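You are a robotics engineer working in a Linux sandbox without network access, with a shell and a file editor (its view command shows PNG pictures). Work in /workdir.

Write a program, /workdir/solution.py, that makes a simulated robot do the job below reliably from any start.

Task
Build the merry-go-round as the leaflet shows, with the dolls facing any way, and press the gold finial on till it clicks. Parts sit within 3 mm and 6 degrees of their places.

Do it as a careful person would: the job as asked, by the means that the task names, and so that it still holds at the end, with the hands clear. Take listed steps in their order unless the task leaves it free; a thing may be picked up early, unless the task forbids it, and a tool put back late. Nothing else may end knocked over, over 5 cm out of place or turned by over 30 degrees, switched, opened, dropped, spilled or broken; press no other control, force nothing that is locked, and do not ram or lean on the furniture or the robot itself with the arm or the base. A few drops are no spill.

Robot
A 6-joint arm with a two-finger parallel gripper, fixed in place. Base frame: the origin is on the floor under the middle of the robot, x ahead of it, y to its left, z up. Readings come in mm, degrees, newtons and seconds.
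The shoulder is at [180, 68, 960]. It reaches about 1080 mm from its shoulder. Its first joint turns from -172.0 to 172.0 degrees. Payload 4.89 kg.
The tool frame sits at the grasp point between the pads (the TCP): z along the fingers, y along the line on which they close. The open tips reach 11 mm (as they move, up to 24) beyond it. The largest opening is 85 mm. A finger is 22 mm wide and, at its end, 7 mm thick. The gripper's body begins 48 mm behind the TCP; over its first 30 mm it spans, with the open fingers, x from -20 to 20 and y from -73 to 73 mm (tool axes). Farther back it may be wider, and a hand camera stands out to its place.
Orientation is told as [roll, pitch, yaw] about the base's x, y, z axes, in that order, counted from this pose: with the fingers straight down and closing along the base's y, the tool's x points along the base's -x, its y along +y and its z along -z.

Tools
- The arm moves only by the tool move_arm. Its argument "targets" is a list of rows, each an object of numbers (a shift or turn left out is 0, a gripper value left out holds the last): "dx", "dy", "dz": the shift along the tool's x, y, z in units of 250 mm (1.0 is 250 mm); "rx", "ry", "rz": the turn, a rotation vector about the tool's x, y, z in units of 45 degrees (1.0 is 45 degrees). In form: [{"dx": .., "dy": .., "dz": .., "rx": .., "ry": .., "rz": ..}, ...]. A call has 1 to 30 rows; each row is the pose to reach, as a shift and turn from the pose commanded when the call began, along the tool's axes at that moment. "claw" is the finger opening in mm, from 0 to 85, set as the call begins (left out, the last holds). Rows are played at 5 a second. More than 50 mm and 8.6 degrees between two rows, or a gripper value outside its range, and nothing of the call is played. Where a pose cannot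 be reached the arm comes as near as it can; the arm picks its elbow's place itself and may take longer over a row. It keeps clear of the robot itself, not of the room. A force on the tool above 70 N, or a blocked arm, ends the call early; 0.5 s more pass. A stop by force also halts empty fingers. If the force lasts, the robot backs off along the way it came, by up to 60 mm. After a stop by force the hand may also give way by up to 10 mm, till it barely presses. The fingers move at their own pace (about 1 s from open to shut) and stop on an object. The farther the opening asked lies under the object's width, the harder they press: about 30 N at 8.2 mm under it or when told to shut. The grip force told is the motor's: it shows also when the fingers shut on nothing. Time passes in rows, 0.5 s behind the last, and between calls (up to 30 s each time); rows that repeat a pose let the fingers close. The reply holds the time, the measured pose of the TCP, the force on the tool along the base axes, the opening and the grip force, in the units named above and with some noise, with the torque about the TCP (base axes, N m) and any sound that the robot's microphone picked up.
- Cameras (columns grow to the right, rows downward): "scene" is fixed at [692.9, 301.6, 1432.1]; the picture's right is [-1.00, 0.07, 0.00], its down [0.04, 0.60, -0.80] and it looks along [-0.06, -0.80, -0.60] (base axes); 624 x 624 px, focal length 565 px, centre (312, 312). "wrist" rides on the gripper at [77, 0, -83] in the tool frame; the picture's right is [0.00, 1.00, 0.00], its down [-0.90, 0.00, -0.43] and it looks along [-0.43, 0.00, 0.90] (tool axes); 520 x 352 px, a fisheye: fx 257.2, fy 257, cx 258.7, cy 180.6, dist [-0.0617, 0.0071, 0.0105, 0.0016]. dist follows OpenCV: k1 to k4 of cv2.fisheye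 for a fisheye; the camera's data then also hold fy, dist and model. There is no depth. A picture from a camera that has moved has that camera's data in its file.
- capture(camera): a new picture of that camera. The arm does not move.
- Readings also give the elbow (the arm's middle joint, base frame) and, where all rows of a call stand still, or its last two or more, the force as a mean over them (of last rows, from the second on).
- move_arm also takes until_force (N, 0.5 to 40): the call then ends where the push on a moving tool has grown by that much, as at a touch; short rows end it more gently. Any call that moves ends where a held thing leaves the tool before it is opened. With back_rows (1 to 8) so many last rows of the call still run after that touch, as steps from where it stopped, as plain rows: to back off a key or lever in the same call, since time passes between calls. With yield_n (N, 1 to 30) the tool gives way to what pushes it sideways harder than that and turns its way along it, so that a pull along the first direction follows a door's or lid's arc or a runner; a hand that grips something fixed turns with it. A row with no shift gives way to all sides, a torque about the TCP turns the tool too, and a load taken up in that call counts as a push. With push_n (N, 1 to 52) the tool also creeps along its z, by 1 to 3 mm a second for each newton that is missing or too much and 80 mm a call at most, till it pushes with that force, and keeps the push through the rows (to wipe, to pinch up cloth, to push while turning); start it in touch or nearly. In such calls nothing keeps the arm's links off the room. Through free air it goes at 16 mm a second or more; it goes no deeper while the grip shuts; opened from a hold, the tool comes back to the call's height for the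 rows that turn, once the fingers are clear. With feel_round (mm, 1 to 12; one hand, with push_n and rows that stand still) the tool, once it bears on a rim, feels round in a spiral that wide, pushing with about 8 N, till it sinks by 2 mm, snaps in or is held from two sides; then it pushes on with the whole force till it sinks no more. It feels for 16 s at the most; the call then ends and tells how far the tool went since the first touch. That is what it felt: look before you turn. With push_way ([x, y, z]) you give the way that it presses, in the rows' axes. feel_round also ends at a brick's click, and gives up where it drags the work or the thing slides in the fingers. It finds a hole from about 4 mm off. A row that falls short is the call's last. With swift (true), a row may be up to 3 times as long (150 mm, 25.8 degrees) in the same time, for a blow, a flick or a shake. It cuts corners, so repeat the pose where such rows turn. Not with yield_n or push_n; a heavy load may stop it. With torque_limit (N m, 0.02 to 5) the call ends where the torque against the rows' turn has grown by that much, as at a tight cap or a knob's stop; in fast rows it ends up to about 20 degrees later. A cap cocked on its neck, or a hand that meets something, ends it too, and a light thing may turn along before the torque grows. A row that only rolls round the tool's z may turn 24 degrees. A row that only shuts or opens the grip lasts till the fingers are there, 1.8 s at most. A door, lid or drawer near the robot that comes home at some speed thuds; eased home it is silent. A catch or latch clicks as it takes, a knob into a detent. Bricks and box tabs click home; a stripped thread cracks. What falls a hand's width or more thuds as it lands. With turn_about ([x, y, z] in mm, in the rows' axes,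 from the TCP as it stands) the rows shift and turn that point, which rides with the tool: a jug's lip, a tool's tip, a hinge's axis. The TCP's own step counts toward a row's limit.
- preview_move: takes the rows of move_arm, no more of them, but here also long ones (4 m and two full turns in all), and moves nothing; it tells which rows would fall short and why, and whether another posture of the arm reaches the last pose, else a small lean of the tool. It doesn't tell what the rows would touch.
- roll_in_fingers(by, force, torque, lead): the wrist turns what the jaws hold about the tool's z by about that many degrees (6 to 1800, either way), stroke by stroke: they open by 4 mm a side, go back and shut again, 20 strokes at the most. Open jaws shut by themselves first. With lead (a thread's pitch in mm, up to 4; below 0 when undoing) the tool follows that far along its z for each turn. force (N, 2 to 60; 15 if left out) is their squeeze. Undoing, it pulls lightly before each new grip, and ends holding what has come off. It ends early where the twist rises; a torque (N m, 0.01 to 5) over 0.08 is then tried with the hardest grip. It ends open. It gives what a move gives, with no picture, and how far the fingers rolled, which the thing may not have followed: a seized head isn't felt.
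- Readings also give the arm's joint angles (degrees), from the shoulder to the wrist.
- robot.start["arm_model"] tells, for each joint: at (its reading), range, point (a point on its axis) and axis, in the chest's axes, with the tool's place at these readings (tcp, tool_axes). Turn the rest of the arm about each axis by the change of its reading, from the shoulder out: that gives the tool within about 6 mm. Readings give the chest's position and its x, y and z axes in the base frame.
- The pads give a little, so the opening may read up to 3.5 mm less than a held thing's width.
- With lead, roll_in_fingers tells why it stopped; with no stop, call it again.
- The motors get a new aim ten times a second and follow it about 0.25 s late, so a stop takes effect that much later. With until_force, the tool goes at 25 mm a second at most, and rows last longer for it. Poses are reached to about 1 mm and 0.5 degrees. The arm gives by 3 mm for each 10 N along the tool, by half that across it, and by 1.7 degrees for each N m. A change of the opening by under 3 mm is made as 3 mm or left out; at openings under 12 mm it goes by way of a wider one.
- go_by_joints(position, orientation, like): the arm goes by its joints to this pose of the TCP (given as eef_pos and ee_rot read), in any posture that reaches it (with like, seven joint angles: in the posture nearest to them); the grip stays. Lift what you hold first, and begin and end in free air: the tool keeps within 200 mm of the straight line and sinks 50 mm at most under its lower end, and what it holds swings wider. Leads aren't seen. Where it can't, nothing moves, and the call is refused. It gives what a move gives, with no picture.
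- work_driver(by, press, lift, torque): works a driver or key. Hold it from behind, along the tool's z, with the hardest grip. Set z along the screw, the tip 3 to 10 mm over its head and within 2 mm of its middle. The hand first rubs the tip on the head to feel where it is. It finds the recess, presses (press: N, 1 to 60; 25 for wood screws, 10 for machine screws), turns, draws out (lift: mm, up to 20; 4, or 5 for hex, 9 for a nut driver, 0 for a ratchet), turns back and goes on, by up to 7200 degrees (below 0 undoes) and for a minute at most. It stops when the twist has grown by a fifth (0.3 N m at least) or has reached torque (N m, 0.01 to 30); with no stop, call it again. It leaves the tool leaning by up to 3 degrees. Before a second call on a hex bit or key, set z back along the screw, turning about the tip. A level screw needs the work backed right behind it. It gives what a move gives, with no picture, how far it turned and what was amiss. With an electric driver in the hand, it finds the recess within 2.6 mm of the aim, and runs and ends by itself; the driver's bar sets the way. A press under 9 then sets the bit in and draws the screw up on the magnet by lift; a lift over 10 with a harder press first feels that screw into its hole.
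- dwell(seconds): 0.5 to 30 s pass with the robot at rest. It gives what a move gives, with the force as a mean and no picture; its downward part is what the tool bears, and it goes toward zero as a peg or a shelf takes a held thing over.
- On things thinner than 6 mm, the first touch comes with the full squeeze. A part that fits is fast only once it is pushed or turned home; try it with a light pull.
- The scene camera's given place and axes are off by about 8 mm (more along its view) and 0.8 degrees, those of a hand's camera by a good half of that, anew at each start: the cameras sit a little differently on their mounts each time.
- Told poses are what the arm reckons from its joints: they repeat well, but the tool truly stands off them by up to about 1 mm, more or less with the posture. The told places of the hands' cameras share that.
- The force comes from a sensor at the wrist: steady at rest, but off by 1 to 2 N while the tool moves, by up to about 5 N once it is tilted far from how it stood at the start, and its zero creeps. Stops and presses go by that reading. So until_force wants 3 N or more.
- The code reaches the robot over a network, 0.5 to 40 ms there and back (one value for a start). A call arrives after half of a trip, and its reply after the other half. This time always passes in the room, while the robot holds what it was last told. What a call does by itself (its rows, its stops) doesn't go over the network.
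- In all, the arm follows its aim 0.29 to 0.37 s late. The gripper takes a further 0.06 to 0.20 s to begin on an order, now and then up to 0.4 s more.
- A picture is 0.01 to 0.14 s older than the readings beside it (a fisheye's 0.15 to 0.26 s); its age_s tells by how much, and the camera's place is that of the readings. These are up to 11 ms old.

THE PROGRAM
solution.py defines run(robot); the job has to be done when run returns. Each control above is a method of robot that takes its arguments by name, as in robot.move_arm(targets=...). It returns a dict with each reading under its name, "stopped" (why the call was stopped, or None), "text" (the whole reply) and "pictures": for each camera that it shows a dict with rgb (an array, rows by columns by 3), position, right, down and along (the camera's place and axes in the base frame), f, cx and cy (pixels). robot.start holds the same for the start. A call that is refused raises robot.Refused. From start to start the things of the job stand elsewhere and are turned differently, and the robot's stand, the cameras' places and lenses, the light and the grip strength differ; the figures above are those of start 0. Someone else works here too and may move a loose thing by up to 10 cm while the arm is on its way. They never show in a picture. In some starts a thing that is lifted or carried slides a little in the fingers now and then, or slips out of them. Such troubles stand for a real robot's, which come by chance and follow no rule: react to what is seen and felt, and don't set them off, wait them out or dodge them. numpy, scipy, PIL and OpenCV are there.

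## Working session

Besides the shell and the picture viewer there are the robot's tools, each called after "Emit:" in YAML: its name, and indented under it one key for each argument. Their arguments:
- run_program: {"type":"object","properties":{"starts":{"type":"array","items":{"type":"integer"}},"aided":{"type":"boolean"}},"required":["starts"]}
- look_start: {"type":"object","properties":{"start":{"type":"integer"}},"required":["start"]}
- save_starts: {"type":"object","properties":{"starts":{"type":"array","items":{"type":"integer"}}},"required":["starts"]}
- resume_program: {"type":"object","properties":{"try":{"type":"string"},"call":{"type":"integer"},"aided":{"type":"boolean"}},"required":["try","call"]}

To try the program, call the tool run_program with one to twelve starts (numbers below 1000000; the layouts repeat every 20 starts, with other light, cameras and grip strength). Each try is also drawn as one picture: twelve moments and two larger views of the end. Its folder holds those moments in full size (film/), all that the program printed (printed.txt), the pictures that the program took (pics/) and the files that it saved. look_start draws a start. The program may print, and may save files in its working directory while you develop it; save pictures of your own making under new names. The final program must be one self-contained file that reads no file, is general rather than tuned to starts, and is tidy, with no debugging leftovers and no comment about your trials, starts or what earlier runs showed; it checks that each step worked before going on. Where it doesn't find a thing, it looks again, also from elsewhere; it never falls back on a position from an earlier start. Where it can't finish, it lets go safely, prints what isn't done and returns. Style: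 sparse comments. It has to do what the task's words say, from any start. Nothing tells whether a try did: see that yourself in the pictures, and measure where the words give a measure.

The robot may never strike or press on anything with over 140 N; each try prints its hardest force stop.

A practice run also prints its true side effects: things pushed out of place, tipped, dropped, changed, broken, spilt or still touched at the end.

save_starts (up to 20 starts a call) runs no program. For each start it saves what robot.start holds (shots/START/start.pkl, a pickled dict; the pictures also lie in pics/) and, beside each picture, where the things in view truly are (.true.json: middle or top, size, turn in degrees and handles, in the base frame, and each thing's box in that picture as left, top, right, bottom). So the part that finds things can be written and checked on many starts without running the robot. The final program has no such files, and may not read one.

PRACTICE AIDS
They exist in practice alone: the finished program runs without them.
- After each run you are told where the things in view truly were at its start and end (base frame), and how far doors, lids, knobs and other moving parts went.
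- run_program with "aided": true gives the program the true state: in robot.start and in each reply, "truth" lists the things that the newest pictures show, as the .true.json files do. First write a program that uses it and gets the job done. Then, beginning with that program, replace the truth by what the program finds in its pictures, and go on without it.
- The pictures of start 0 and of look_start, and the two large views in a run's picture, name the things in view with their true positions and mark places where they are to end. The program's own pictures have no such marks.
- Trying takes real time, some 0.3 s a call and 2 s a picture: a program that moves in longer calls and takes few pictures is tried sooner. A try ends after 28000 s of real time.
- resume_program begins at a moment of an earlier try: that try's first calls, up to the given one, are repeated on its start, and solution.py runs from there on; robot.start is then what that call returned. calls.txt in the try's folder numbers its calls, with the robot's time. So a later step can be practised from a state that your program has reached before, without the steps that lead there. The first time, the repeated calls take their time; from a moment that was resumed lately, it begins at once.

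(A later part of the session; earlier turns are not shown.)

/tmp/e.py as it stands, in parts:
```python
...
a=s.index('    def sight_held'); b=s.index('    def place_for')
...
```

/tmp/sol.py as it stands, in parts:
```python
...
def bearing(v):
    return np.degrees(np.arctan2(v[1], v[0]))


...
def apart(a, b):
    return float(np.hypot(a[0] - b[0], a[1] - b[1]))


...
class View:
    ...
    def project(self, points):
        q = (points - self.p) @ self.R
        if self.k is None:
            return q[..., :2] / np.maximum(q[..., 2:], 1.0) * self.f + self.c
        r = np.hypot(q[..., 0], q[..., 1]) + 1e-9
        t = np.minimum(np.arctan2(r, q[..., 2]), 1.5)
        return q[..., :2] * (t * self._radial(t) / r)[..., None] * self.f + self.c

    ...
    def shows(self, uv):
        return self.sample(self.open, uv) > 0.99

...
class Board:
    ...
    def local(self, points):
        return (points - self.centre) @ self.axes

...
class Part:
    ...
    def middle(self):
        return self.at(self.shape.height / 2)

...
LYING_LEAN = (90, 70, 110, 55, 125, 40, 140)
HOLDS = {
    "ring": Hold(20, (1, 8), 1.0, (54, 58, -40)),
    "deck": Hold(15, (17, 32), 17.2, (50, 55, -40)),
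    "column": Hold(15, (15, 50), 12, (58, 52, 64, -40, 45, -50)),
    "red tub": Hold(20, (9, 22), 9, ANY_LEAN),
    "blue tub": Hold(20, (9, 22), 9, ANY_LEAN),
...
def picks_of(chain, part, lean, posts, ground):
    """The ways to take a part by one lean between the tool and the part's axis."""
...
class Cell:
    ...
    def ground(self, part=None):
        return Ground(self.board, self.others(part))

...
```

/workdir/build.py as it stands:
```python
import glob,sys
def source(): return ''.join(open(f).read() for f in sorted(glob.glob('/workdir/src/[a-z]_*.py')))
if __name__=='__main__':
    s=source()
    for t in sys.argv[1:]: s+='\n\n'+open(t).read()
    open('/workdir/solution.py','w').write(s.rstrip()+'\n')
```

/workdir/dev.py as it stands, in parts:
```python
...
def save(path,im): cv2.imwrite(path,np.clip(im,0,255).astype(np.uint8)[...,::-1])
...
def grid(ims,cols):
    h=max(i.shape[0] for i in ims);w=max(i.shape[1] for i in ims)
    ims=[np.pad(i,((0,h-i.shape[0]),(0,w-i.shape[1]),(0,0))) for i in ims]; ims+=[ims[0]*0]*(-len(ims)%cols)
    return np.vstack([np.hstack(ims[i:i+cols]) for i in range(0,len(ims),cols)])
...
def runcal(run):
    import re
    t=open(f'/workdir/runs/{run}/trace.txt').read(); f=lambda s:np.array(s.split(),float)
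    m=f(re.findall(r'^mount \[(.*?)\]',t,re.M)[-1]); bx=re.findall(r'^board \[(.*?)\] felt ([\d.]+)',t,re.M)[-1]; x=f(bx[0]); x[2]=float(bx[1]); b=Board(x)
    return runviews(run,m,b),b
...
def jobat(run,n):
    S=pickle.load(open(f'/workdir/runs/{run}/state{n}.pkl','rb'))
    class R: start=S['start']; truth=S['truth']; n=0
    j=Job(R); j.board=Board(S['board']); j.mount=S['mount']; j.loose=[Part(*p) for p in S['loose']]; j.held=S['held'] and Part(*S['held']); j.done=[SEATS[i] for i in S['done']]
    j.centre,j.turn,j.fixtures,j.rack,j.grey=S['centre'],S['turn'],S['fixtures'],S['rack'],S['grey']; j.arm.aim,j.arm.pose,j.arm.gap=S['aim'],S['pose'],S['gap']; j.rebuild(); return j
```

```bash
cd /workdir && cat src/l_job.py; cat rec.py dbg.py st.py dev.py
```

```text
# ---------------------------------------------------------------- the job

@dataclass(frozen=True)
class Seat:
    """A part's place: its foot's height when home and where it meets the axle or hole; the hand may stop short by drop."""
    kind: str
    foot: float
    entry: float = AXLE_TOP
    drop: float = 0.0
    radius: float = 0.0
    angle: float = 0.0


RIDERS = (("red tub", "yellow doll", 0), ("red tub", "yellow doll", 180), ("blue tub", "green doll", 90), ("blue tub", "green doll", 270))
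SEATS = ([Seat("ring", 18), Seat("deck", 26), Seat("column", 58)]
         + [Seat(tub, 36, 42, 0, SEAT_CIRCLE, angle) for tub, _, angle in RIDERS]
         + [Seat(doll, 41, 58, 5.5, SEAT_CIRCLE, angle) for _, doll, angle in RIDERS]
         + [Seat("pole", 30, 42, 0, POLE_CIRCLE, angle) for angle in (135, 45, 225, 315)]
         + [Seat("canopy", 107), Seat("collar", 157), Seat("finial", 167, drop=7)])
PECKS = [0 * UP] * 2 + [size * heading(angle + turn) for size, turn in ((0.8, 0), (1.45, 30), (1.7, 0)) for angle in (0, 180, 60, 240, 120, 300)]


class Job(Handler):
    """Builds the toy seat by seat."""

    def __init__(self, robot):
        super().__init__(robot)
        self.done, self.setbacks, self.centre, self.turn = [], Counter(), None, 0.0

    def home(self, seat, above=0.0):
        return Part(seat.kind, self.centre + seat.radius * heading(self.turn + seat.angle) + UP * (seat.foot + above), rot(UP * self.turn), 1.0,
                    sunk=seat.entry - seat.foot if seat.radius and not above else 0.0)

    def goals(self, seat):
        return turned(self.home(seat, seat.drop + 0.01), SHAPES[seat.kind].period or 10)

    def rebuild(self):
        self.built = [Part("plinth", self.centre, np.eye(3), 1.0)] + [self.home(seat) for seat in self.done]

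    def settle(self, seat):
        self.done.append(seat)
        self.rebuild()

    def sight_toy(self, views, shifts=(0 * UP,), reaches=(8, 5, 3, 2, 2)):
        """Measures where the toy stands and how its deck is turned; tells whether the views show it."""
        body = [part for part in self.built if part.shape.radius > 30][-1]
        fits = []
        for shift in shifts:
            guess = replace(body, p=body.p + shift)
            others = [replace(part, p=part.p + shift) for part in self.built] + ([self.held.carried(*views[0].tool)] if self.held else [])
            fits.append(refine(guess, views, around(guess, (8, 8, 0.5), (0.15, 0.15, 6)), reaches, others))
        fit = max(fits, key=lambda fit: fit.score)
        say("toy", fit.kind, fit.p, "turn", bearing(fit.R[:, 0]), "s", fit.score, "moved", apart(fit.p, body.p), "| true", true_of(self, "deck"))
        if fit.score < CONVINCING:
            return False
        self.centre = np.r_[fit.p[:2], self.board.z]
        if fit.kind == "deck":
            self.turn = bearing(fit.R[:, 0])
        self.rebuild()
        return True

    def find_toy(self):
        """Looks at the toy from several sides, also where it has been pushed; gives the views."""
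        views = []
        for _ in range(3):
            views.append(self.look_at(self.centre + UP * 50, views, 290))
        if not self.sight_toy(views):
            grid = [np.array([x, y, 0.0]) for x in range(-100, 101, 20) for y in range(-100, 101, 20)]
            self.sight_toy(views[:1], grid, (14, 8, 4))
            if any(seat.kind == "deck" for seat in self.done) and not any(seat.kind == "canopy" for seat in self.done):
                self.turn = bearing(read_turn(self.built[2], views).R[:, 0])
                self.rebuild()
            if not self.sight_toy(views):
                raise Trouble("the toy is not to be seen")
        return views

    def sits(self, seat, views):
        """Whether the views show a part at home."""
        home = self.home(seat)
        fit = refine(home, views, around(home, (2, 2, 2), (1.5, 1.5, 8)), (6, 4, 3, 2), self.built)
        say("sits", seat.kind, seat.angle, "s", fit.score, "off", fit.middle - home.middle, "tilt", angle_between(fit.axis, UP),
            "turn", bearing(read_turn(fit, views).R[:, 0]) - self.turn if fit.shape.period else "")
        return fit.score > 0.25 and np.linalg.norm(fit.middle - home.middle) < 3.5 and angle_between(fit.axis, UP) < 8

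    def choose(self, seat):
        """The part to take next with its planner and grip, and whether that grip serves for the seat."""
        if self.missing()[seat.kind] >= KIT[seat.kind] - sum(done.kind == seat.kind for done in self.done):
            doubted = [part.middle for part in self.loose if part.kind == seat.kind]
            self.search(seat.kind, doubted[0] if doubted else None)
        parts = [part for part in self.loose if part.kind == seat.kind and part.score > CONVINCING]
        if not parts:
            self.setbacks[seat] += 2
            raise Trouble("it is not to be found")
        parts.sort(key=lambda part: apart(part.p, self.arm.chain.points[0]))
        plan, options = self.planner(self.goals(seat), HOLDS[seat.kind].leans), []
        for part in parts:
            grip = plan(part)
            options += [(part, plan, grip, True)] if grip else []
            if grip and grip.cost < 16:
                break
        if options:
            return min(options, key=lambda option: option[2].cost)
        beside = [part for part in self.loose if part not in parts and apart(part.middle, parts[0].middle) < part.shape.radius + 150]
        beside.sort(key=lambda part: apart(part.middle, parts[0].middle) - part.shape.radius)
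        for part in itertools.chain(parts, (part for part in beside if plan(parts[0], [part])), beside):
            way = self.way_to_shift(part)
            if way:
                return (part, *way, False)
        raise Trouble("the hand cannot get at it")

    def take(self, seat):
        for _ in range(8):
            part, plan, grip, serves = self.choose(seat)
            if self.grasp(part, plan, grip):
                if serves and self.place_for(self.goals(seat)):
                    return
                self.set_down()
        raise Trouble("it could not be taken")

    def line_up(self, held, foot, turn, rises):
        """Brings the held part upright over a point, correcting for the joints' friction while it sinks through the rises."""
        arm, period = self.arm, held.shape.period
        for i, rise in enumerate(rises):
            now = held.carried(*arm.pose)
            error = foot + UP * rise - now.p
            twist = turn_of(swing(now.axis, UP)) + UP * (wrap(turn - bearing(now.R[:, 0]), period) if period else 0)
            if i > 1 and np.linalg.norm(error[:2]) < 0.2 and np.linalg.norm(twist) < 0.4:
                break
            gain = 0.8 if i else 1.0
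            R = rot(gain * twist)
            pose = (now.p + error * [gain, gain, 1] + R @ (arm.aim[0] - now.p), R @ arm.aim[1])
            arm.go(arm.line(*pose, step=6) + [pose])

    def sink(self, held, seat):
        """Lowers the held part till it touches; gives its foot's height over the board."""
        arm = self.arm
        end = seat.foot + seat.drop if seat.radius and seat.drop else seat.foot - 5
        stages = ((max(seat.entry - 22, end), dict(step=1.3, until_force=4)),
                  (seat.foot + 10, dict(step=5, until_force=10, yield_n=2.5)), (end, dict(step=1.5, until_force=5)))
        for level, options in stages:
            way = held.carried(*arm.pose).p[2] - self.board.z - level
            if way > 1.5 and arm.shift(-UP * way, **options):
                break
        if not self.holding():
            raise Trouble("it is no longer in the fingers")
        return held.carried(*arm.pose).p[2] - self.board.z

    def insert(self, seat):
        """Carries the held part to its seat and lowers it home; gives its pose in the tool."""
        arm = self.arm
        for _ in range(3):
            place = self.place_for(self.goals(seat))
            if not place:
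                raise Trouble("it sits askew in the fingers")
            self.travel((place[0] + UP * (seat.entry + 15 - seat.foot - seat.drop), place[1]))
            view, centre, before = self.look(), self.centre, self.held
            self.sight_held(view)
            if seat.kind not in ("deck", "canopy") and not self.sight_toy([view]) and seat.radius:
                raise Trouble("the deck is not where it was")
            if apart(centre, self.centre) < 3 and angle_between(before.axis, self.held.axis) < 3 and np.linalg.norm(before.p - self.held.p) < 4:
                break
        held = self.held.carried(*view.tool).within(*arm.pose)
        spot, height, misses = self.home(seat).p * [1, 1, 0], seat.entry, 0
        while misses < len(PECKS):
            self.line_up(held, spot + PECKS[misses] + UP * (self.board.z + height), self.turn, (8, 6.5, 5.2, 4, 3))
            say("  lined", held.carried(*arm.pose).p - spot - UP * self.board.z, turn_of(swing(held.carried(*arm.pose).axis, UP)))
            reached = self.sink(held, seat)
            say("  sunk", held.carried(*arm.pose).p - spot - UP * self.board.z, "misses", misses)
            if reached < seat.foot - 4.2:
                raise Trouble("it met nothing where its seat should be")
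            # A part that has slid in the fingers comes home early, each time at the same height.
            early = reached < min(seat.foot + 6.8, seat.entry - 6.5) and abs(reached + 1 - height) < 1
            if reached <= seat.foot + seat.drop + 1.8 or early:
                return held
            if reached < height - 5:
                spot, misses = held.carried(*arm.pose).p * [1, 1, 0], 0
            height, misses = min(reached + 1, seat.entry + 6), misses + 1
        raise Trouble("it does not go home")

    def square_deck(self):
        """Turns the deck back along the board by the part that has just gone into it."""
        arm, error = self.arm, wrap(self.board.yaw - self.turn, 90)
        if abs(error) > 1.2:
            p, R = arm.aim
            turns = [rot(UP * error * share) for share in np.linspace(0, 1, 3 + int(abs(error)))[1:]]
            arm.play([(self.centre + turn @ (p - self.centre), turn @ R) for turn in turns], until_force=8)
            self.turn += wrap(yaw_of(arm.pose[1]) - yaw_of(R))

    def clicked(self):
        return "snap" in self.arm.heard or "click" in self.arm.heard

    def press_in_grip(self, held, seat):
        arm = self.arm
        arm.heard = ""
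        for _ in range(6):
            if self.clicked() or held.carried(*arm.pose).p[2] < self.board.z + seat.foot - 3:
                break
            arm.shift(-UP * 3, step=1.0, until_force=25)

    def press_from_above(self, seat):
        """Presses on the finial's point with the end of one shut finger."""
        arm, R = self.arm, attitude(yaw_of(self.arm.aim[1]))
        top = self.home(seat).at(SHAPES[seat.kind].height)
        self.travel((top + R[:, 1] * 3.5 + UP * (tip_reach(0) + 25), R), claw=0)
        arm.set_claw(0)
        arm.shift(-UP * 30, step=1.0, until_force=34)
        height = arm.pose[0][2] - tip_reach(0)
        arm.shift(UP * 50, step=15)
        if not self.clicked() and abs(height - top[2]) > 3:
            raise Trouble("it did not click")

    def fill(self, seat):
        arm = self.arm
        say("=====", seat, self.robot.n)
        self.take(seat)
        held = self.insert(seat)
        if seat.radius and not seat.drop:
            self.square_deck()
        if seat.kind == "finial":
            self.press_in_grip(held, seat)
        self.settle(seat)
        self.release(max(AXLE_TOP + 20 - seat.foot, 60))
        if self.room_at(arm.aim) > 6:
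            arm.set_claw(85)
        views = [self.look()]
        if not (self.sight_toy(views) and self.sits(seat, views)):
            self.inspect([seat], self.find_toy())
        if seat.kind == "finial" and seat in self.done and not self.clicked():
            self.press_from_above(seat)

    def inspect(self, seats, views):
        """Checks these seats in views of the toy; a part that is not at home is searched for and counts as loose again."""
        empty = [seat for seat in seats if not self.sits(seat, views)]
        for seat in empty:
            self.done.remove(seat)
        self.rebuild()
        self.take_stock(views, self.centre, 220)
        for seat in empty:
            if self.missing()[seat.kind] > 0:
                self.search(seat.kind, self.centre)
            self.loose = [part for part in self.loose if part.kind != seat.kind or part.stance != "upright"
                          or np.linalg.norm(part.middle - self.home(seat).middle) > 3.5]
            if self.missing()[seat.kind] > 0:
                print(f"The {seat.kind} was felt to go home and is seen nowhere else.")
                self.settle(seat)

    def in_view(self):
        """The filled seats that a look at the toy can show."""
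        kinds = [seat.kind for seat in self.done]
        if "canopy" in kinds:
            return self.done[kinds.index("canopy"):]
        return [seat for seat in self.done if seat.kind != "ring" or "deck" not in kinds]

    def recover(self, seat):
        """Frees the hand after a setback and finds out how things stand."""
        arm, spot, lost = self.arm, self.arm.pose[0], None
        if self.held and self.holding():
            way = self.board.z + AXLE_TOP + 15 - self.held.carried(*arm.pose).p[2]
            if apart(spot, self.centre) < 120 and way > 0:
                arm.shift(UP * (min(way, 45) if seat.radius else way), step=5, until_force=12, yield_n=2.5)
            self.set_down()
        elif self.held:
            lost, self.held = self.held.kind, None
        near = apart(spot, self.centre) < 200
        if lost and not near:
            self.search(lost, spot)
        if near or self.missing()[seat.kind] > 0:
            views = self.find_toy()
            if self.missing()[seat.kind] > 0 and self.sits(seat, views):
                self.settle(seat)
            self.inspect(self.in_view(), views)
        if lost and near and self.missing()[lost] > 0:
            self.search(lost, spot)

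    def begin(self):
        self.survey()
        if self.missing()["plinth"]:
            self.search("plinth", None)
        plinths = [part for part in self.loose if part.kind == "plinth"]
        if not plinths:
            raise Stuck("the plinth is not to be found")
        self.loose.remove(plinths[0])
        self.centre, self.turn = np.r_[plinths[0].p[:2], self.board.z], self.board.yaw
        self.rebuild()
        say("plinth", self.centre, "missing", {k: n for k, n in self.missing().items() if n})

    def build(self):
        self.begin()
        upset = inspected = False
        while seat := next((seat for seat in SEATS if seat not in self.done), None):
            try:
                if upset:
                    self.recover(seat)
                    upset = inspected = False
                elif seat.kind == "canopy" and not inspected:
                    self.inspect(self.in_view(), self.find_toy())
                    inspected = True
                else:
                    self.setbacks[seat] += 1
                    inspected = False
                    self.fill(seat)
            except Trouble as trouble:
                print(f"{seat.kind}: {trouble}")
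                say("TROUBLE", seat.kind, trouble)
                self.arm.mishaps.append(self.arm.pose)
                self.setbacks[seat] += upset
                upset = True
            if self.setbacks[seat] > 7 and seat not in self.done:
                raise Stuck(f"the {seat.kind} could not be fitted")

    def stand_clear(self):
        """Sets down what the hand holds and draws back from the table."""
        arm = self.arm
        if self.held and self.holding():
            self.set_down()
        self.held = None
        self.travel((self.board.world([0, -170, 300]), attitude(yaw_of(arm.aim[1]))))


def run(robot):
    job = Job(robot)
    try:
        job.build()
    except (Stuck, Trouble) as problem:
        print(f"Stopped: {problem}.")
    try:
        if job.board:
            job.stand_clear()
    except (Stuck, Trouble) as problem:
        print(f"The hand could not draw back: {problem}.")
    left = [seat.kind for seat in SEATS if seat not in job.done]
    print(f"Not done: {', '.join(left)}." if left else "The merry-go-round is built.")
import pickle as _pickle, traceback as _tb, time as _time, re as _re
np.set_printoptions(precision=2, suppress=True, linewidth=200)
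_LOG = []
_OUT = open("trace.txt", "w")
def say(*a):
    print(*[round(float(x), 2) if isinstance(x, (float, np.floating)) else x for x in a], file=_OUT, flush=True)
class _Rec:
    def __init__(s, robot):
        s._r = robot; s.Refused = robot.Refused; s.start = robot.start; s.n = 0; s.truth = robot.start.get("truth")
        _LOG.append(("start", {}, s._pack(robot.start)))
    def _pack(s, r):
        r = dict(r)
        r["pictures"] = {k: dict(v, rgb=cv2.imencode(".png", np.asarray(v["rgb"]))[1]) for k, v in (r.get("pictures") or {}).items()}
        return r
    def __getattr__(s, name):
        def call(**k):
            s.n += 1
            try: r = getattr(s._r, name)(**k)
            except s.Refused as e:
                _LOG.append((name, k, str(e))); say(f"  #{s.n} {name} REFUSED", e); raise
            _LOG.append((name, k, s._pack(r)))
            if r.get("truth") is not None: s.truth = r["truth"]
            if name == "capture": say(f"  #{s.n} capture")
            else:
                extra = [l for l in r["text"].split("\n") if l.split(":")[0] not in ("time","eef_pos","ee_rot","contact_force","torque","finger_gap","gripper_force","joint angles","elbow","chest position","chest axes","joints allow a turn about the tool's z of","truth","mean force") and not l.startswith("stopped")]
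                say(f"  #{s.n} t{r['time']} n{len(k.get('targets', []))}", {a: b for a, b in k.items() if a != "targets"} or "", r["eef_pos"], r["ee_rot"], "F", r["contact_force"], "g", r["finger_gap"], r["gripper_force"], (r["stopped"] or "").replace("the force on the tool changed by as much as was asked; the commanded pose now lies on the row's line, as far along as the tool got","TOUCH"), "MF%s" % r["mean force"] if "mean force" in r else "", extra or "", "")
            return r
        return call
_run = run
def run(robot):
    r = _Rec(robot)
    try: _run(r)
    except Exception:
        say(_tb.format_exc()); print(_tb.format_exc()[-600:])
    finally:
        _pickle.dump(_LOG, open("replies.pkl", "wb"))
def hb(h):
    return f"foot{h.p.round(1)} lean{np.degrees(np.arctan2(h.axis[0], -h.axis[2])):.1f} s{h.score:.2f}"
_NAMES = {'bearing ring':'ring','round deck':'deck','striped centre column':'column','yellow peg doll':'yellow doll','green peg doll':'green doll','canopy pole':'pole','striped canopy':'canopy','gold finial':'finial','blue collar':'collar','merry-go-round plinth':'plinth'}
def true_of(cell, kind):
    return [(o['centre'], o['yaw'], o.get('tilt')) for o in getattr(cell.robot, 'truth', None) or [] if _NAMES.get(o['name'], o['name']) == kind]
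def true_held(cell, view):
    mid = cell.held.carried(*view.tool).middle
    t = sorted(true_of(cell, cell.held.kind), key=lambda o: np.linalg.norm(o[0] - mid))
    return (str((view.tool[1].T @ (t[0][0] - mid)).round(1)), t[0][2]) if t else None
"""st.py RUN N SNAP: replays with a source snapshot up to call N and pickles the job's state (plain data)"""
import sys,pickle,replay,numpy as np
run,n=sys.argv[1],int(sys.argv[2])
src=open(f'runs/{run}/solution.py').read().split('import pickle as _pickle')[0]
g={'__name__':'sol','say':lambda *a:None}; exec(compile(src,'/tmp/sol_st.py','exec'),g)
r=replay.Replay(run,n,False)
try: g['run'](r)
except replay.End as e: fr=replay.frames(e)
j=fr['run']['job']; P=lambda p:p and (p.kind,p.p,p.R,p.score,p.stance,p.sunk)
pickle.dump(dict(start=r.start,board=j.board.x,mount=j.mount,loose=[P(p) for p in j.loose],held=P(j.held),done=[g['SEATS'].index(s) for s in j.done],centre=j.centre,turn=j.turn,fixtures=j.fixtures,rack=j.rack,aim=j.arm.aim,pose=j.arm.pose,gap=j.arm.gap,grey=j.grey,truth=r.truth),open(f'runs/{run}/state{n}.pkl','wb'))
import build,pickle,json,glob,time
exec(compile(build.source(),'main','exec'))
np.set_printoptions(precision=2,suppress=True,linewidth=200)
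STARTS=(0,1,3,4,8,11,12,14,16,18)
def truth(s): return json.load(open(f'shots/{s%20}/pics/000_scene.true.json'))['things']
def true_board(s):
    p=[o for o in truth(s) if o['name']=='canopy pole'][0]['centre']; return Board([p[0]-262,p[1]-283.3,748,-135])
def tool_of(r): return np.array(r['eef_pos'],float),Rotation.from_euler('xyz',r['ee_rot'],degrees=True).as_matrix()@DOWNWARD
def save(path,im): cv2.imwrite(path,np.clip(im,0,255).astype(np.uint8)[...,::-1])
_L={}
def log(s):
    if s not in _L: _L[s]=pickle.load(open(f'runs/005_start{s}/log.pkl','rb'))
    return _L[s]
def grid(ims,cols):
    h=max(i.shape[0] for i in ims);w=max(i.shape[1] for i in ims)
    ims=[np.pad(i,((0,h-i.shape[0]),(0,w-i.shape[1]),(0,0))) for i in ims]; ims+=[ims[0]*0]*(-len(ims)%cols)
    return np.vstack([np.hstack(ims[i:i+cols]) for i in range(0,len(ims),cols)])
def views_of(s,n=None,mount=np.zeros(6)): return [View(l['pic'],mount,tool_of(l['r']),l['r']['finger_gap']) for l in log(s)[:n]]
def scene_of(s): return View(pickle.load(open(f'shots/{s}/start.pkl','rb'))['pictures']['scene'])
CAL=pickle.load(open('cal.pkl','rb'))
def calviews(s):
    m,x=CAL[s]; b=Board(x); vs=views_of(s,None,m); g=np.full(3,110.)
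    for v in vs: v.balance(b,g); g=v.grey
    return vs,b
NAMES={'bearing ring':'ring','round deck':'deck','striped centre column':'column','yellow peg doll':'yellow doll','green peg doll':'green doll','canopy pole':'pole','striped canopy':'canopy','gold finial':'finial','blue collar':'collar'}
def true_parts(s):
    out=[]
    for o in truth(s):
        k=NAMES.get(o['name'],o['name']); R=rot(UP*o['yaw'])
        out.append((Part(k,np.array(o['centre'])-UP*SHAPES[k].height/2,R),o['tilt']))
    return out
def draw(v,parts,scale=4,box=None,size=None):
    if box is None:
        uv=v.project(np.vstack([p.world(np.vstack(p.shape.skins)) for p in parts])); box=np.r_[uv.min(0)-8,uv.max(0)+8]
    x0,y0,x1,y1=np.clip(np.round(box),0,[v.rgb.shape[1],v.rgb.shape[0]]*2).astype(int)
    if size: scale=size/max(x1-x0,y1-y0)
    im=cv2.resize(v.rgb[y0:y1,x0:x1],None,fx=scale,fy=scale,interpolation=cv2.INTER_CUBIC).clip(0,255).astype(np.uint8)
    for p in parts:
        for c,pts,uv,n in contour_points(v,p,3):
            for a in (uv-[x0,y0]+.5)*scale-.5: cv2.circle(im,tuple(np.round(a*16).astype(int).clip(-30000,30000).tolist()),20,(255,0,255) if c else (0,255,255),-1,cv2.LINE_AA,4)
    return im
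def sees(v,p,maxd=330):
    uv=v.project(p.middle[None]); return v.shows(uv)[0] and np.linalg.norm(p.middle-v.p)<maxd
import replay as _rp
def runviews(run,mount,board):
    """{call number: View} of a recorded try"""
    L=pickle.load(open(f'/workdir/runs/{run}/replies.pkl','rb')); st=_rp.unpack(L[0][2]); w=View(st['pictures']['wrist']); p,R=tool_of(st)
    cam=(R.T@(w.told_p-p),R.T@w.told_R); out={}; gap=85; g=np.full(3,110.)
    for n,(nm,k,r) in enumerate(L):
        if isinstance(r,str) or n==0: continue
        if nm!='capture': gap=r['finger_gap']; continue
        pic=_rp.unpack(r)['pictures'].get('wrist')
        if pic is None: continue
        t=View(pic); R=t.told_R@cam[1].T; v=View(pic,np.array(mount),(t.told_p-R@cam[0],R),gap); v.balance(board,g); g=v.grey; v.truth=r.get('truth'); out[n]=v
    return out
def runcal(run):
    import re
    t=open(f'/workdir/runs/{run}/trace.txt').read(); f=lambda s:np.array(s.split(),float)
    m=f(re.findall(r'^mount \[(.*?)\]',t,re.M)[-1]); bx=re.findall(r'^board \[(.*?)\] felt ([\d.]+)',t,re.M)[-1]; x=f(bx[0]); x[2]=float(bx[1]); b=Board(x)
    return runviews(run,m,b),b
def heldset(runs):
    out=[]
    for run in runs:
        for d in pickle.load(open(f'runs/{run}/held.pkl','rb')):
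            pic=dict(d['pic'],rgb=cv2.imdecode(d['pic']['rgb'],1)); v=View(pic,d['mount'],d['tool'],d['gap']); v.grey=d['grey']
            d['view']=v; d['held']=Part(d['kind'],d['p'],d['R']); out.append(d)
    return out
def say(*a): print(*[round(float(x),2) if isinstance(x,(float,np.floating)) else x for x in a])
exec(open('/workdir/dbg.py').read())
def jobat(run,n):
    S=pickle.load(open(f'/workdir/runs/{run}/state{n}.pkl','rb'))
    class R: start=S['start']; truth=S['truth']; n=0
    j=Job(R); j.board=Board(S['board']); j.mount=S['mount']; j.loose=[Part(*p) for p in S['loose']]; j.held=S['held'] and Part(*S['held']); j.done=[SEATS[i] for i in S['done']]
    j.centre,j.turn,j.fixtures,j.rack,j.grey=S['centre'],S['turn'],S['fixtures'],S['rack'],S['grey']; j.arm.aim,j.arm.pose,j.arm.gap=S['aim'],S['pose'],S['gap']; j.rebuild(); return j
```

```bash
cd /workdir && ls runs | tail -15; grep -v '^  #' runs/015_start38/trace.txt | head -80; cat runs/015_start38/printed.txt | tail; ls runs/015_start38
```

```text
014_start34
014_start36
014_start37
015_start17
015_start25
015_start27
015_start30
015_start31
015_start33
015_start35
015_start38
015_start39
015_start40
015_start41
015_start46
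calibration 762 0.2 [ 463.71 -512.97  748.21 -134.96]
board [ 463.71 -512.97  748.24 -134.96] felt 748.24
mount [ 3.74 -0.17 -0.07 -0.32  0.92  0.01]
plinth [ 495.43 -544.62  748.24] missing {}
===== Seat(kind='ring', foot=18, entry=178.0, drop=0.0, radius=0.0, angle=0.0) 18
   stock green doll [ 208.48 -840.39  748.52] -> [ 206.75 -840.65  747.96] 0.73
   stock ring [ 273.18 -866.23  748.51] -> [ 273.37 -866.57  748.79] 0.81
pick ring upright [ 273.37 -866.57  748.79] s 0.81 cost 18.3 foot[11.9  0.  23.2] lean-40.0 s0.81
held foot[10.8 -0.  23.1] lean-40.1 s0.81 | firm foot[10.1  0.1 23.4] lean-40.4 s0.63 0.6 | best foot[10.1  0.1 23.4] lean-40.4 s0.63 0.6 | true ('[ 0.2 -0.7  1.8]', 0)
held foot[10.8 -0.  23.1] lean-40.1 s0.81 | firm foot[10.2  0.1 23.4] lean-40.1 s0.55 0.53 | best foot[10.2  0.1 23.4] lean-40.1 s0.55 0.53 | true ('[-0.5 -0.6  1.4]', 1)
toy plinth [ 495.83 -545.11  748.32] turn 0.0 s 0.89 moved 0.63 | true [([665.0, -389.0, 764.0], -135.0, 0)]
  lined [  0.12   0.3  180.72] [0.   0.04 0.  ]
  sunk [ -0.08   0.3  166.02] misses 0
  lined [  0.     0.   173.52] [0.   0.04 0.  ]
  sunk [ 0.3   0.   18.22] misses 1
toy plinth [ 495.58 -544.68  748.34] turn 0.0 s 0.88 moved 0.49 | true [([665.0, -389.0, 764.0], -135.0, 0)]
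sits ring 0.0 s 0.79 off [0.53 1.31 2.1 ] tilt 1.28 turn 
===== Seat(kind='deck', foot=26, entry=178.0, drop=0.0, radius=0.0, angle=0.0) 48
   stock deck [ 665.12 -389.09  747.62] -> [ 664.48 -389.31  747.81] 0.77
   stock pole [ 789.18 -293.03  747.57] -> [ 786.9  -294.36  748.25] 0.79
   stock pole [ 757.37 -261.28  747.46] -> [ 755.4  -262.84  748.24] 0.7
   stock pole [ 819.58 -325.32  748.37] -> [ 819.28 -325.66  748.22] 0.73
pick deck upright [ 664.48 -389.31  747.81] s 0.77 cost 8.08 foot[-24.8  -0.   34.1] lean50.0 s0.77
held foot[-24.9  -0.   34.1] lean49.6 s0.77 | firm foot[-25.5   0.   34.1] lean50.0 s0.71 0.69 | best foot[-25.5   0.   34.1] lean50.0 s0.71 0.69 | true ('[0.9 0.3 0. ]', 0)
held foot[-24.9  -0.   34.1] lean49.6 s0.77 | firm foot[-25.5   0.   34.1] lean49.9 s0.68 0.67 | best foot[-25.5   0.   34.1] lean49.9 s0.68 0.67 | true ('[ 0.2 -0.2 -0.5]', 0)
  lined [  0.37  -0.56 181.07] [0.41 0.07 0.  ]
  sunk [ -0.1   -0.25 164.96] misses 0
  lined [  0.3   -0.   168.46] [ 0.42 -0.03  0.  ]
  sunk [ -0.07   0.1  164.44] misses 1
  lined [  0.8    0.17 168.75] [-0.1  -0.03  0.  ]
  sunk [  0.23   0.27 165.04] misses 2
  lined [ -0.87   0.17 172.54] [-0.1  -0.13  0.  ]
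  sunk [-0.17 -0.17 25.54] misses 3
toy deck [ 495.72 -545.17  774.06] turn -134.72 s 0.82 moved 0.51 | true [([495.0, -545.0, 790.0], -135.0, 0)]
sits deck 0.0 s 0.82 off [ 0.19 -0.01 -0.64] tilt 0.28 turn 0.0
===== Seat(kind='column', foot=58, entry=178.0, drop=0.0, radius=0.0, angle=0.0) 89
   stock column [ 117.6  -635.01  748.51] -> [ 117.26 -636.1   748.15] 0.87
pick column upright [ 117.26 -636.1   748.15] s 0.87 cost 18.14 foot[-27.6  -0.   19.5] lean58.0 s0.87
held foot[-26.9  -0.   20.1] lean57.6 s0.87 | firm foot[-26.6   0.3  20.8] lean57.5 s0.74 0.71 | best foot[-26.6   0.3  20.8] lean57.5 s0.74 0.71 | true ('[ 1.1 -0.8  0.5]', 0)
held foot[-26.9  -0.   20.1] lean57.6 s0.87 | firm foot[-26.6   0.2  20.7] lean57.5 s0.65 0.62 | best foot[-26.6   0.2  20.7] lean57.5 s0.65 0.62 | true ('[ 0.8 -0.8  0.6]', 0)
toy deck [ 495.72 -545.17  774.24] turn -134.72 s 0.0 moved 0.0 | true [([495.0, -545.0, 790.0], -135.0, 0)]
  lined [  0.06   0.09 180.31] [0.15 0.15 0.  ]
  sunk [ 0.26 -0.21 58.01] misses 0
toy deck [ 495.87 -545.37  774.07] turn -134.83 s 0.82 moved 0.25 | true [([495.0, -545.0, 790.0], -135.0, 0)]
sits column 0.0 s 0.72 off [-0.15  0.87  0.02] tilt 1.16 turn -0.01
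===== Seat(kind='red tub', foot=36, entry=42, drop=0, radius=56.0, angle=0) 114
   stock blue tub [ 620.49 -215.97  747.36] -> [ 620.05 -215.7   748.  ] 0.82
   stock blue tub [ 469.77 -352.51  747.57] -> [ 469.97 -352.1   748.05] 0.73
   stock red tub [ 572.97 -287.46  747.9 ] -> [ 572.91 -287.37  748.19] 0.82
pick red tub upright [ 572.91 -287.37  748.19] s 0.82 cost 6.8 foot[-2.   0.  31.3] lean0.0 s0.82
held foot[-3.4 -0.  32.2] lean-0.1 s0.82 | firm foot[-3.6  0.3 32.1] lean0.2 s0.81 0.81 | best foot[-3.6  0.3 32.1] lean0.2 s0.81 0.81 | true ('[ 0.4  0.  -0.3]', 0)
held foot[-3.4 -0.  32.2] lean-0.1 s0.82 | firm foot[-3.4  0.3 32.3] lean-0.2 s0.53 0.53 | best foot[-3.4  0.3 32.3] lean-0.2 s0.53 0.53 | true ('[-0.5 -0.4  0.5]', 1)
toy deck [ 495.38 -545.01  773.42] turn -134.81 s 0.9 moved 0.6 | true [([495.0, -545.0, 790.0], -135.0, 0)]
  lined [-0.01 -0.76 44.36] [0.26 0.42 0.  ]
  sunk [ 0.29 -0.56 34.66] misses 0
toy deck [ 495.94 -545.03  773.89] turn -134.67 s 0.89 moved 0.56 | true [([495.0, -545.0, 790.0], -135.0, 0)]
sits red tub 0 s 0.8 off [-0.56 -0.74 -1.68] tilt 0.57 turn 
===== Seat(kind='red tub', foot=36, entry=42, drop=0, radius=56.0, angle=180) 138
   stock red tub [ 809.61 -262.08  763.73] -> [ 817.79 -255.38  773.03] 0.54
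   stock pole [ 786.9  -294.36  748.25] -> [ 790.13 -293.55  748.23] 0.66
   stock pole [ 724.97 -229.71  748.34] -> [ 725.93 -230.34  748.23] 0.68
   stock pole [ 755.4  -262.84  748.24] -> [ 757.56 -262.69  748.21] 0.62
   stock pole [ 819.28 -325.66  748.22] -> [ 821.47 -325.77  748.23] 0.65
pick pole upright [ 790.13 -293.55  748.23] s 0.66 cost 11.72 foot[-14.9   0.   59.5] lean15.0 s0.66
held foot[-14.7   0.   59.8] lean15.0 s0.66 | firm foot[-14.8   0.1  59.8] lean15.1 s0.23 0.23 | best foot[-17.4   0.1  64.3] lean17.0 s0.47 0.25 | true ('[ 2.4 -0.7 -4.8]', 0)
SLID
TROUBLE red tub it has slid in the fingers
===== Seat(kind='red tub', foot=36, entry=42, drop=0, radius=56.0, angle=180) 154
   stock red tub [ 817.79 -255.38  773.03] -> [ 820.29 -256.05  774.7 ] 0.59
   stock pole [ 725.93 -230.34  748.23] -> [ 726.15 -230.53  748.24] 0.76
   stock pole [ 757.56 -262.69  748.21] -> [ 757.94 -261.94  748.23] 0.73
   stock pole [ 821.47 -325.77  748.23] -> [ 821.5  -325.6   748.25] 0.69
pick pole upright [ 821.5  -325.6   748.25] s 0.69 cost 3.91 foot[-14.9  -0.   59.5] lean15.0 s0.69
held foot[-14.8   0.   59.8] lean14.9 s0.69 | firm foot[-15.3   0.2  59.7] lean15.0 s0.52 0.51 | best foot[-15.3   0.2  59.7] lean15.0 s0.52 0.51 | true ('[ 0.7 -0.6  0.3]', 0)
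   stock blue tub [ 620.05 -215.7   748.  ] -> [ 621.09 -216.35  748.12] 0.8
   stock red tub [ 820.29 -256.05  774.7 ] -> [ 816.92 -251.43  771.  ] 0.45
   stock pole [ 726.15 -230.53  748.24] -> [ 725.4  -230.28  748.21] 0.69
   stock pole [ 757.94 -261.94  748.23] -> [ 757.73 -262.18  748.22] 0.72
pick pole upright [ 757.73 -262.18  748.22] s 0.72 cost 4.98 foot[-14.9  -0.   59.5] lean15.0 s0.72
held foot[-14.9  -0.   60. ] lean14.7 s0.72 | firm foot[-15.3  -0.   59.8] lean14.7 s0.43 0.42 | best foot[-15.3  -0.   59.8] lean14.7 s0.43 0.42 | true ('[ 0.2 -0.8  0.1]', 0)
red tub: it has slid in the fingers
red tub: the hand cannot get at it
red tub: the hand cannot get at it
red tub: the hand cannot get at it
red tub: the hand cannot get at it
red tub: the hand cannot get at it
red tub: the hand cannot get at it
red tub: the hand cannot get at it
Stopped: the red tub could not be fitted.
Not done: red tub, blue tub, blue tub, yellow doll, yellow doll, green doll, green doll, pole, pole, pole, pole, canopy, collar, finial.
calls.txt
film
film.png
pics
printed.txt
replies.pkl
solution.py
state138.pkl
trace.txt
```

```bash
cd /workdir && cat > /tmp/a.py <<'E'
from dev import *
vs,b=runcal('015_start38')
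print(list(vs))
t=[o for o in vs[max(k for k in vs if k<150)].truth if 'red tub' in o['name']]; print(t)
c=np.array([829,-262,757.])
ims=[]
for n,v in vs.items():
    uv=v.project(c[None])[0]
    if v.shows(uv[None])[0] and np.linalg.norm(v.p-c)<520:
        s=60*257/np.linalg.norm(v.p-c)
        x0,y0=int(uv[0]-s),int(uv[1]-s)
        im=np.pad(v.rgb,((200,200),(200,200),(0,0)))[y0+200:y0+200+int(2*s),x0+200:x0+200+int(2*s)]
        im=cv2.resize(im,(260,260),interpolation=cv2.INTER_CUBIC); cv2.putText(im,str(n),(3,15),0,.5,(255,255,255)); ims.append(im)
save('v/a.png',grid(ims,5)); print(b.local(c))
E
./py /tmp/a.py
```

```text
[2, 4, 6, 8, 10, 12, 14, 22, 28, 31, 48, 50, 56, 60, 89, 91, 97, 100, 114, 116, 122, 126, 138, 140, 146, 156, 162, 172, 178, 188, 194]
[{'name': 'red tub', 'centre': [829.0, -262.0, 757.0], 'size': [40.0, 40.0, 22.0], 'yaw': 91.0, 'tilt': 24, 'foot_top_z': [736.0, 779.0]}, {'name': 'red tub', 'centre': [456.0, -585.0, 795.0], 'size': [40.0, 40.0, 22.0], 'yaw': 173.0, 'tilt': 0, 'foot_top_z': [784.0, 806.0]}]
[-435.71   81.14    8.76]
```

View /workdir/v/a.png

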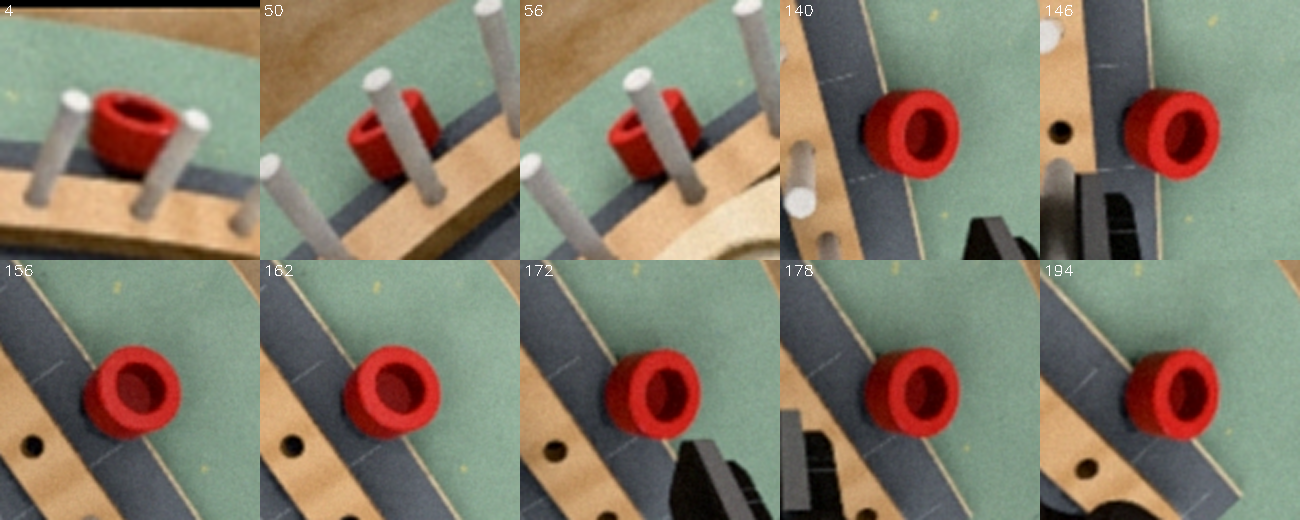

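```bash
cd /workdir && grep -n -v '^  #' runs/015_start33/trace.txt | tail -60 | cut -c1-220; cat runs/015_start33/printed.txt | tail
```

```text
674:toy deck [ 530.47 -508.92  773.61] turn -134.24 s 0.91 moved 0.42 | true [([530.0, -509.0, 790.0], 46.0, 0)]
680:  lined [ 0.05 -0.53 45.24] [0.13 0.2  0.  ]
682:  sunk [ 0.05 -0.33 28.14] misses 0
689:toy deck [ 530.08 -508.13  774.15] turn -134.54 s 0.93 moved 0.89 | true [([530.0, -508.0, 790.0], 46.0, 0)]
690:sits pole 45 s 0.58 off [ 0.48 -0.36  0.09] tilt 0.54 turn 
691:===== Seat(kind='pole', foot=30, entry=42, drop=0, radius=76.0, angle=225) 478
694:   stock pole [ 824.11 -258.07  748.34] -> [ 824.24 -257.99  748.33] 0.76
695:   stock pole [ 855.   -289.39  748.33] -> [ 856.04 -289.94  748.34] 0.78
696:pick pole upright [ 824.24 -257.99  748.33] s 0.76 cost 8.88 foot[14.9 -0.  59.5] lean-15.0 s0.76
703:held foot[13.6  0.  59.7] lean-14.7 s0.76 | firm foot[13.   0.4 59.8] lean-14.6 s0.55 0.53 | best foot[13.   0.4 59.8] lean-14.6 s0.55 0.53 | true ('[ 0.3 -0.5  0.1]', 0)
708:held foot[13.6  0.  59.7] lean-14.7 s0.76 | firm foot[13.4  0.5 59.8] lean-14.7 s0.70 0.7 | best foot[13.4  0.5 59.8] lean-14.7 s0.70 0.7 | true ('[ 0.3 -0.1 -0.2]', 1)
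709:toy deck [ 530.86 -508.07  774.12] turn -134.19 s 0.69 moved 0.78 | true [([530.0, -508.0, 790.0], 46.0, 0)]
715:  lined [-0.35  0.18 44.65] [-0.18  0.13  0.  ]
717:  sunk [-0.14 -0.13 28.65] misses 0
724:toy deck [ 530.59 -507.97  774.23] turn -133.96 s 0.86 moved 0.28 | true [([530.0, -509.0, 790.0], 46.0, 0)]
725:sits pole 225 s 0.71 off [ 0.09 -0.04 -0.09] tilt 0.14 turn 
726:===== Seat(kind='pole', foot=30, entry=42, drop=0, radius=76.0, angle=315) 502
729:   stock pole [ 856.04 -289.94  748.34] -> [ 855.83 -290.23  748.34] 0.72
730:pick pole upright [ 855.83 -290.23  748.34] s 0.72 cost 7.12 foot[-14.9  -0.   59.5] lean15.0 s0.72
737:held foot[-14.2   0.   59. ] lean14.9 s0.72 | firm foot[-14.9   0.1  58.8] lean15.2 s0.41 0.39 | best foot[-14.9   0.1  58.8] lean15.2 s0.41 0.39 | true ('[0.2 0.5 0.4]', 0)
742:held foot[-14.2   0.   59. ] lean14.9 s0.72 | firm foot[-14.8   0.2  58.9] lean15.3 s0.30 0.3 | best foot[-14.8   0.2  58.9] lean15.3 s0.30 0.3 | true ('[0.3 0.2 0.8]', 0)
743:toy deck [ 529.9  -508.59  773.83] turn -133.36 s 0.77 moved 0.92 | true [([530.0, -509.0, 790.0], 46.0, 0)]
749:  lined [ 0.51  0.18 44.16] [0.06 0.32 0.  ]
751:  sunk [ 0.51 -0.21 28.56] misses 0
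759:toy deck [ 530.49 -508.76  774.19] turn -135.06 s 0.83 moved 0.61 | true [([531.0, -509.0, 790.0], 45.0, 0)]
760:sits pole 315 s 0.38 off [-0.61  0.74  0.12] tilt 0.97 turn 
768:toy deck [ 530.61 -508.66  773.49] turn -134.85 s 0.76 moved 0.16 | true [([531.0, -509.0, 790.0], 45.0, 0)]
769:sits deck 0.0 s 0.76 off [-0.02  0.08 -1.06] tilt 0.12 turn 44.48
770:sits column 0.0 s 0.57 off [-0.12  0.32 -0.61] tilt 0.36 turn 0.5
771:sits red tub 0 s 0.46 off [ 0.26  0.29 -0.87] tilt 0.26 turn 
772:sits red tub 180 s 0.44 off [ 0.38  0.02 -0.96] tilt 0.53 turn 
773:sits blue tub 90 s 0.74 off [ 0.61  0.41 -1.35] tilt 0.13 turn 
774:sits blue tub 270 s 0.67 off [ 0.23  0.31 -1.18] tilt 1.22 turn 
775:sits yellow doll 0 s 0.58 off [-0.05  1.05 -0.63] tilt 0.79 turn 
776:sits yellow doll 180 s 0.64 off [ 0.51 -0.1  -0.56] tilt 1.55 turn 
777:sits green doll 90 s 0.81 off [ 0.11  0.8  -0.6 ] tilt 1.39 turn 
778:sits green doll 270 s 0.75 off [ 0.67  0.91 -0.96] tilt 0.55 turn 
779:sits pole 135 s 0.67 off [ 0.07 -0.29 -1.38] tilt 1.07 turn 
780:sits pole 45 s 0.71 off [ 0.07 -0.63 -0.56] tilt 0.7 turn 
781:sits pole 225 s 0.66 off [-3.17  2.55 -0.5 ] tilt 5.93 turn 
782:sits pole 315 s 0.62 off [-0.38  0.84 -1.02] tilt 0.59 turn 
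783:   found pole lying [ 492.75 -712.94  748.83] 0.43
784:===== Seat(kind='pole', foot=30, entry=42, drop=0, radius=76.0, angle=225) 534
787:   stock canopy [ 371.15 -682.29  748.35] -> [ 370.7  -681.93  748.3 ] 0.91
788:   stock collar [ 272.47 -763.13  748.29] -> [ 270.99 -762.43  748.32] 0.65
789:pick canopy upright [ 370.7  -681.93  748.3 ] s 0.91 cost 3.37 foot[-2.   0.  61.6] lean0.0 s0.91
796:held foot[-1.4 -0.  61.7] lean0.1 s0.91 | firm foot[-1.4  0.1 61.8] lean0.2 s0.83 0.82 | best foot[-1.4  0.1 61.8] lean0.2 s0.83 0.82 | true ('[ 0.2 -0.5  0.5]', 0)
805:TROUBLE pole the hand cannot get at it
806:===== Seat(kind='pole', foot=30, entry=42, drop=0, radius=76.0, angle=225) 550
807:TROUBLE pole the hand cannot get at it
808:===== Seat(kind='pole', foot=30, entry=42, drop=0, radius=76.0, angle=225) 550
809:TROUBLE pole the hand cannot get at it
810:===== Seat(kind='pole', foot=30, entry=42, drop=0, radius=76.0, angle=225) 550
811:TROUBLE pole the hand cannot get at it
812:===== Seat(kind='pole', foot=30, entry=42, drop=0, radius=76.0, angle=225) 550
813:TROUBLE pole the hand cannot get at it
814:===== Seat(kind='pole', foot=30, entry=42, drop=0, radius=76.0, angle=225) 550
815:TROUBLE pole the hand cannot get at it
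816:===== Seat(kind='pole', foot=30, entry=42, drop=0, radius=76.0, angle=225) 550
817:TROUBLE pole the hand cannot get at it
pole: it has slid in the fingers
pole: the hand cannot get at it
pole: the hand cannot get at it
pole: the hand cannot get at it
pole: the hand cannot get at it
pole: the hand cannot get at it
pole: the hand cannot get at it
pole: the hand cannot get at it
Stopped: the pole could not be fitted.
Not done: pole, canopy, collar, finial.
```

```bash
cd /workdir && grep -n -v '^  #' runs/015_start30/trace.txt | tail -12 | cut -c1-220; grep -n finial runs/015_start30/trace.txt | head
```

```text
790:===== Seat(kind='finial', foot=167, entry=178.0, drop=7, radius=0.0, angle=0.0) 522
791:TROUBLE finial the hand cannot get at it
798:toy canopy [ 670.49 -510.23  854.49] turn -135.01 s 0.69 moved 0.11 | true [([672.0, -510.0, 790.0], 135.0, 0)]
799:sits canopy 0.0 s 0.69 off [-0.03  0.1  -0.92] tilt 0.13 turn -0.0
800:sits collar 0.0 s 0.75 off [ 0.12  0.73 -1.14] tilt 1.19 turn 
801:===== Seat(kind='finial', foot=167, entry=178.0, drop=7, radius=0.0, angle=0.0) 528
802:TROUBLE finial the hand cannot get at it
809:toy canopy [ 670.45 -510.46  854.46] turn -135.01 s 0.62 moved 0.23 | true [([672.0, -510.0, 790.0], 135.0, 0)]
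810:sits canopy 0.0 s 0.63 off [ 0.04 -0.02 -1.06] tilt 0.06 turn -0.0
811:sits collar 0.0 s 0.71 off [ 0.3   0.6  -0.94] tilt 1.51 turn 
812:===== Seat(kind='finial', foot=167, entry=178.0, drop=7, radius=0.0, angle=0.0) 534
813:TROUBLE finial the hand cannot get at it
150:   stock finial [ 355.78 -839.66  751.16] -> [ 356.58 -838.7   751.63] 0.77
735:===== Seat(kind='finial', foot=167, entry=178.0, drop=7, radius=0.0, angle=0.0) 492
736:TROUBLE finial the hand cannot get at it
746:===== Seat(kind='finial', foot=167, entry=178.0, drop=7, radius=0.0, angle=0.0) 498
747:TROUBLE finial the hand cannot get at it
757:===== Seat(kind='finial', foot=167, entry=178.0, drop=7, radius=0.0, angle=0.0) 504
758:TROUBLE finial the hand cannot get at it
768:===== Seat(kind='finial', foot=167, entry=178.0, drop=7, radius=0.0, angle=0.0) 510
769:TROUBLE finial the hand cannot get at it
779:===== Seat(kind='finial', foot=167, entry=178.0, drop=7, radius=0.0, angle=0.0) 516
```

```bash
cd /workdir && cat > /tmp/a.py <<'E'
from dev import *
j=jobat('015_start30',492)
p=[q for q in j.loose if q.kind=='finial'][0]; print(p, j.board.local(p.middle), bearing(p.axis)-j.board.yaw, apart(p.p,j.arm.chain.points[0]))
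print([o for o in j.robot.truth if 'fin' in o['name']])
posts=j.posts([p]); d=np.linalg.norm(posts[:,:2]-p.middle[:2],axis=1)-posts[:,2]
print(np.c_[j.board.local(posts[:,[0,1,3]]),posts[:,2],d][np.argsort(d)[:14]])
for lean in HOLDS['finial'].leans+LYING_LEAN:
    print(lean,len(picks_of(j.arm.chain,p,lean,posts,j.ground(p))),len(picks_of(j.arm.chain,p,lean,posts[:1]*0,j.ground(p))))
vs,b=runcal('015_start30')
c=p.middle
ims=[]
for n,v in vs.items():
    uv=v.project(c[None])[0]
    if v.shows(uv[None])[0] and np.linalg.norm(v.p-c)<420 and len(ims)<5:
        s=130*257/np.linalg.norm(v.p-c)
        x0,y0=int(uv[0]-s),int(uv[1]-s)
        im=np.pad(v.rgb,((300,300),(300,300),(0,0)))[y0+300:y0+300+int(2*s),x0+300:x0+300+int(2*s)]
        im=cv2.resize(im,(300,300),interpolation=cv2.INTER_CUBIC); cv2.putText(im,str(n),(3,15),0,.5,(255,255,255)); ims.append(im)
save('v/a.png',grid(ims,5))
E
./py /tmp/a.py
```

```text
Part(kind='finial', p=array([ 356.58, -838.7 ,  751.63]), R=array([[ 0.64,  0.25, -0.73],
       [ 0.57,  0.49,  0.66],
       [ 0.52, -0.84,  0.17]]), score=np.float64(0.7671295470714097), stance='lying', sunk=0.0) [455.48  37.63   6.5 ] 272.7396097410917 889.6181878410556
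[]
[[486.   106.     8.77  10.    64.88]
 [514.    92.01   8.77  10.    69.89]
 [500.   106.01   8.77  10.    71.59]
 [486.   120.     8.77  10.    77.85]
 [514.   106.01  15.73  10.    80.  ]
 [528.    92.01   8.77  10.    80.65]
 [500.   120.01  25.57  10.    83.64]
 [528.   106.01  25.57  10.    89.68]
 [514.   120.01  29.54  10.    91.05]
 [486.   134.     8.77  10.    91.09]
 [542.    92.01   8.77  10.    92.19]
 [500.   134.01  25.57  10.    96.16]
 [528.   120.01  39.49  10.    99.75]
 [542.   106.01  25.57  10.   100.28]]
72 0 0
64 0 0
78 0 0
55 0 0
45 0 0
-45 0 0
-55 0 0
90 0 0
70 0 0
110 0 0
55 0 0
125 0 0
40 0 0
140 0 0
```

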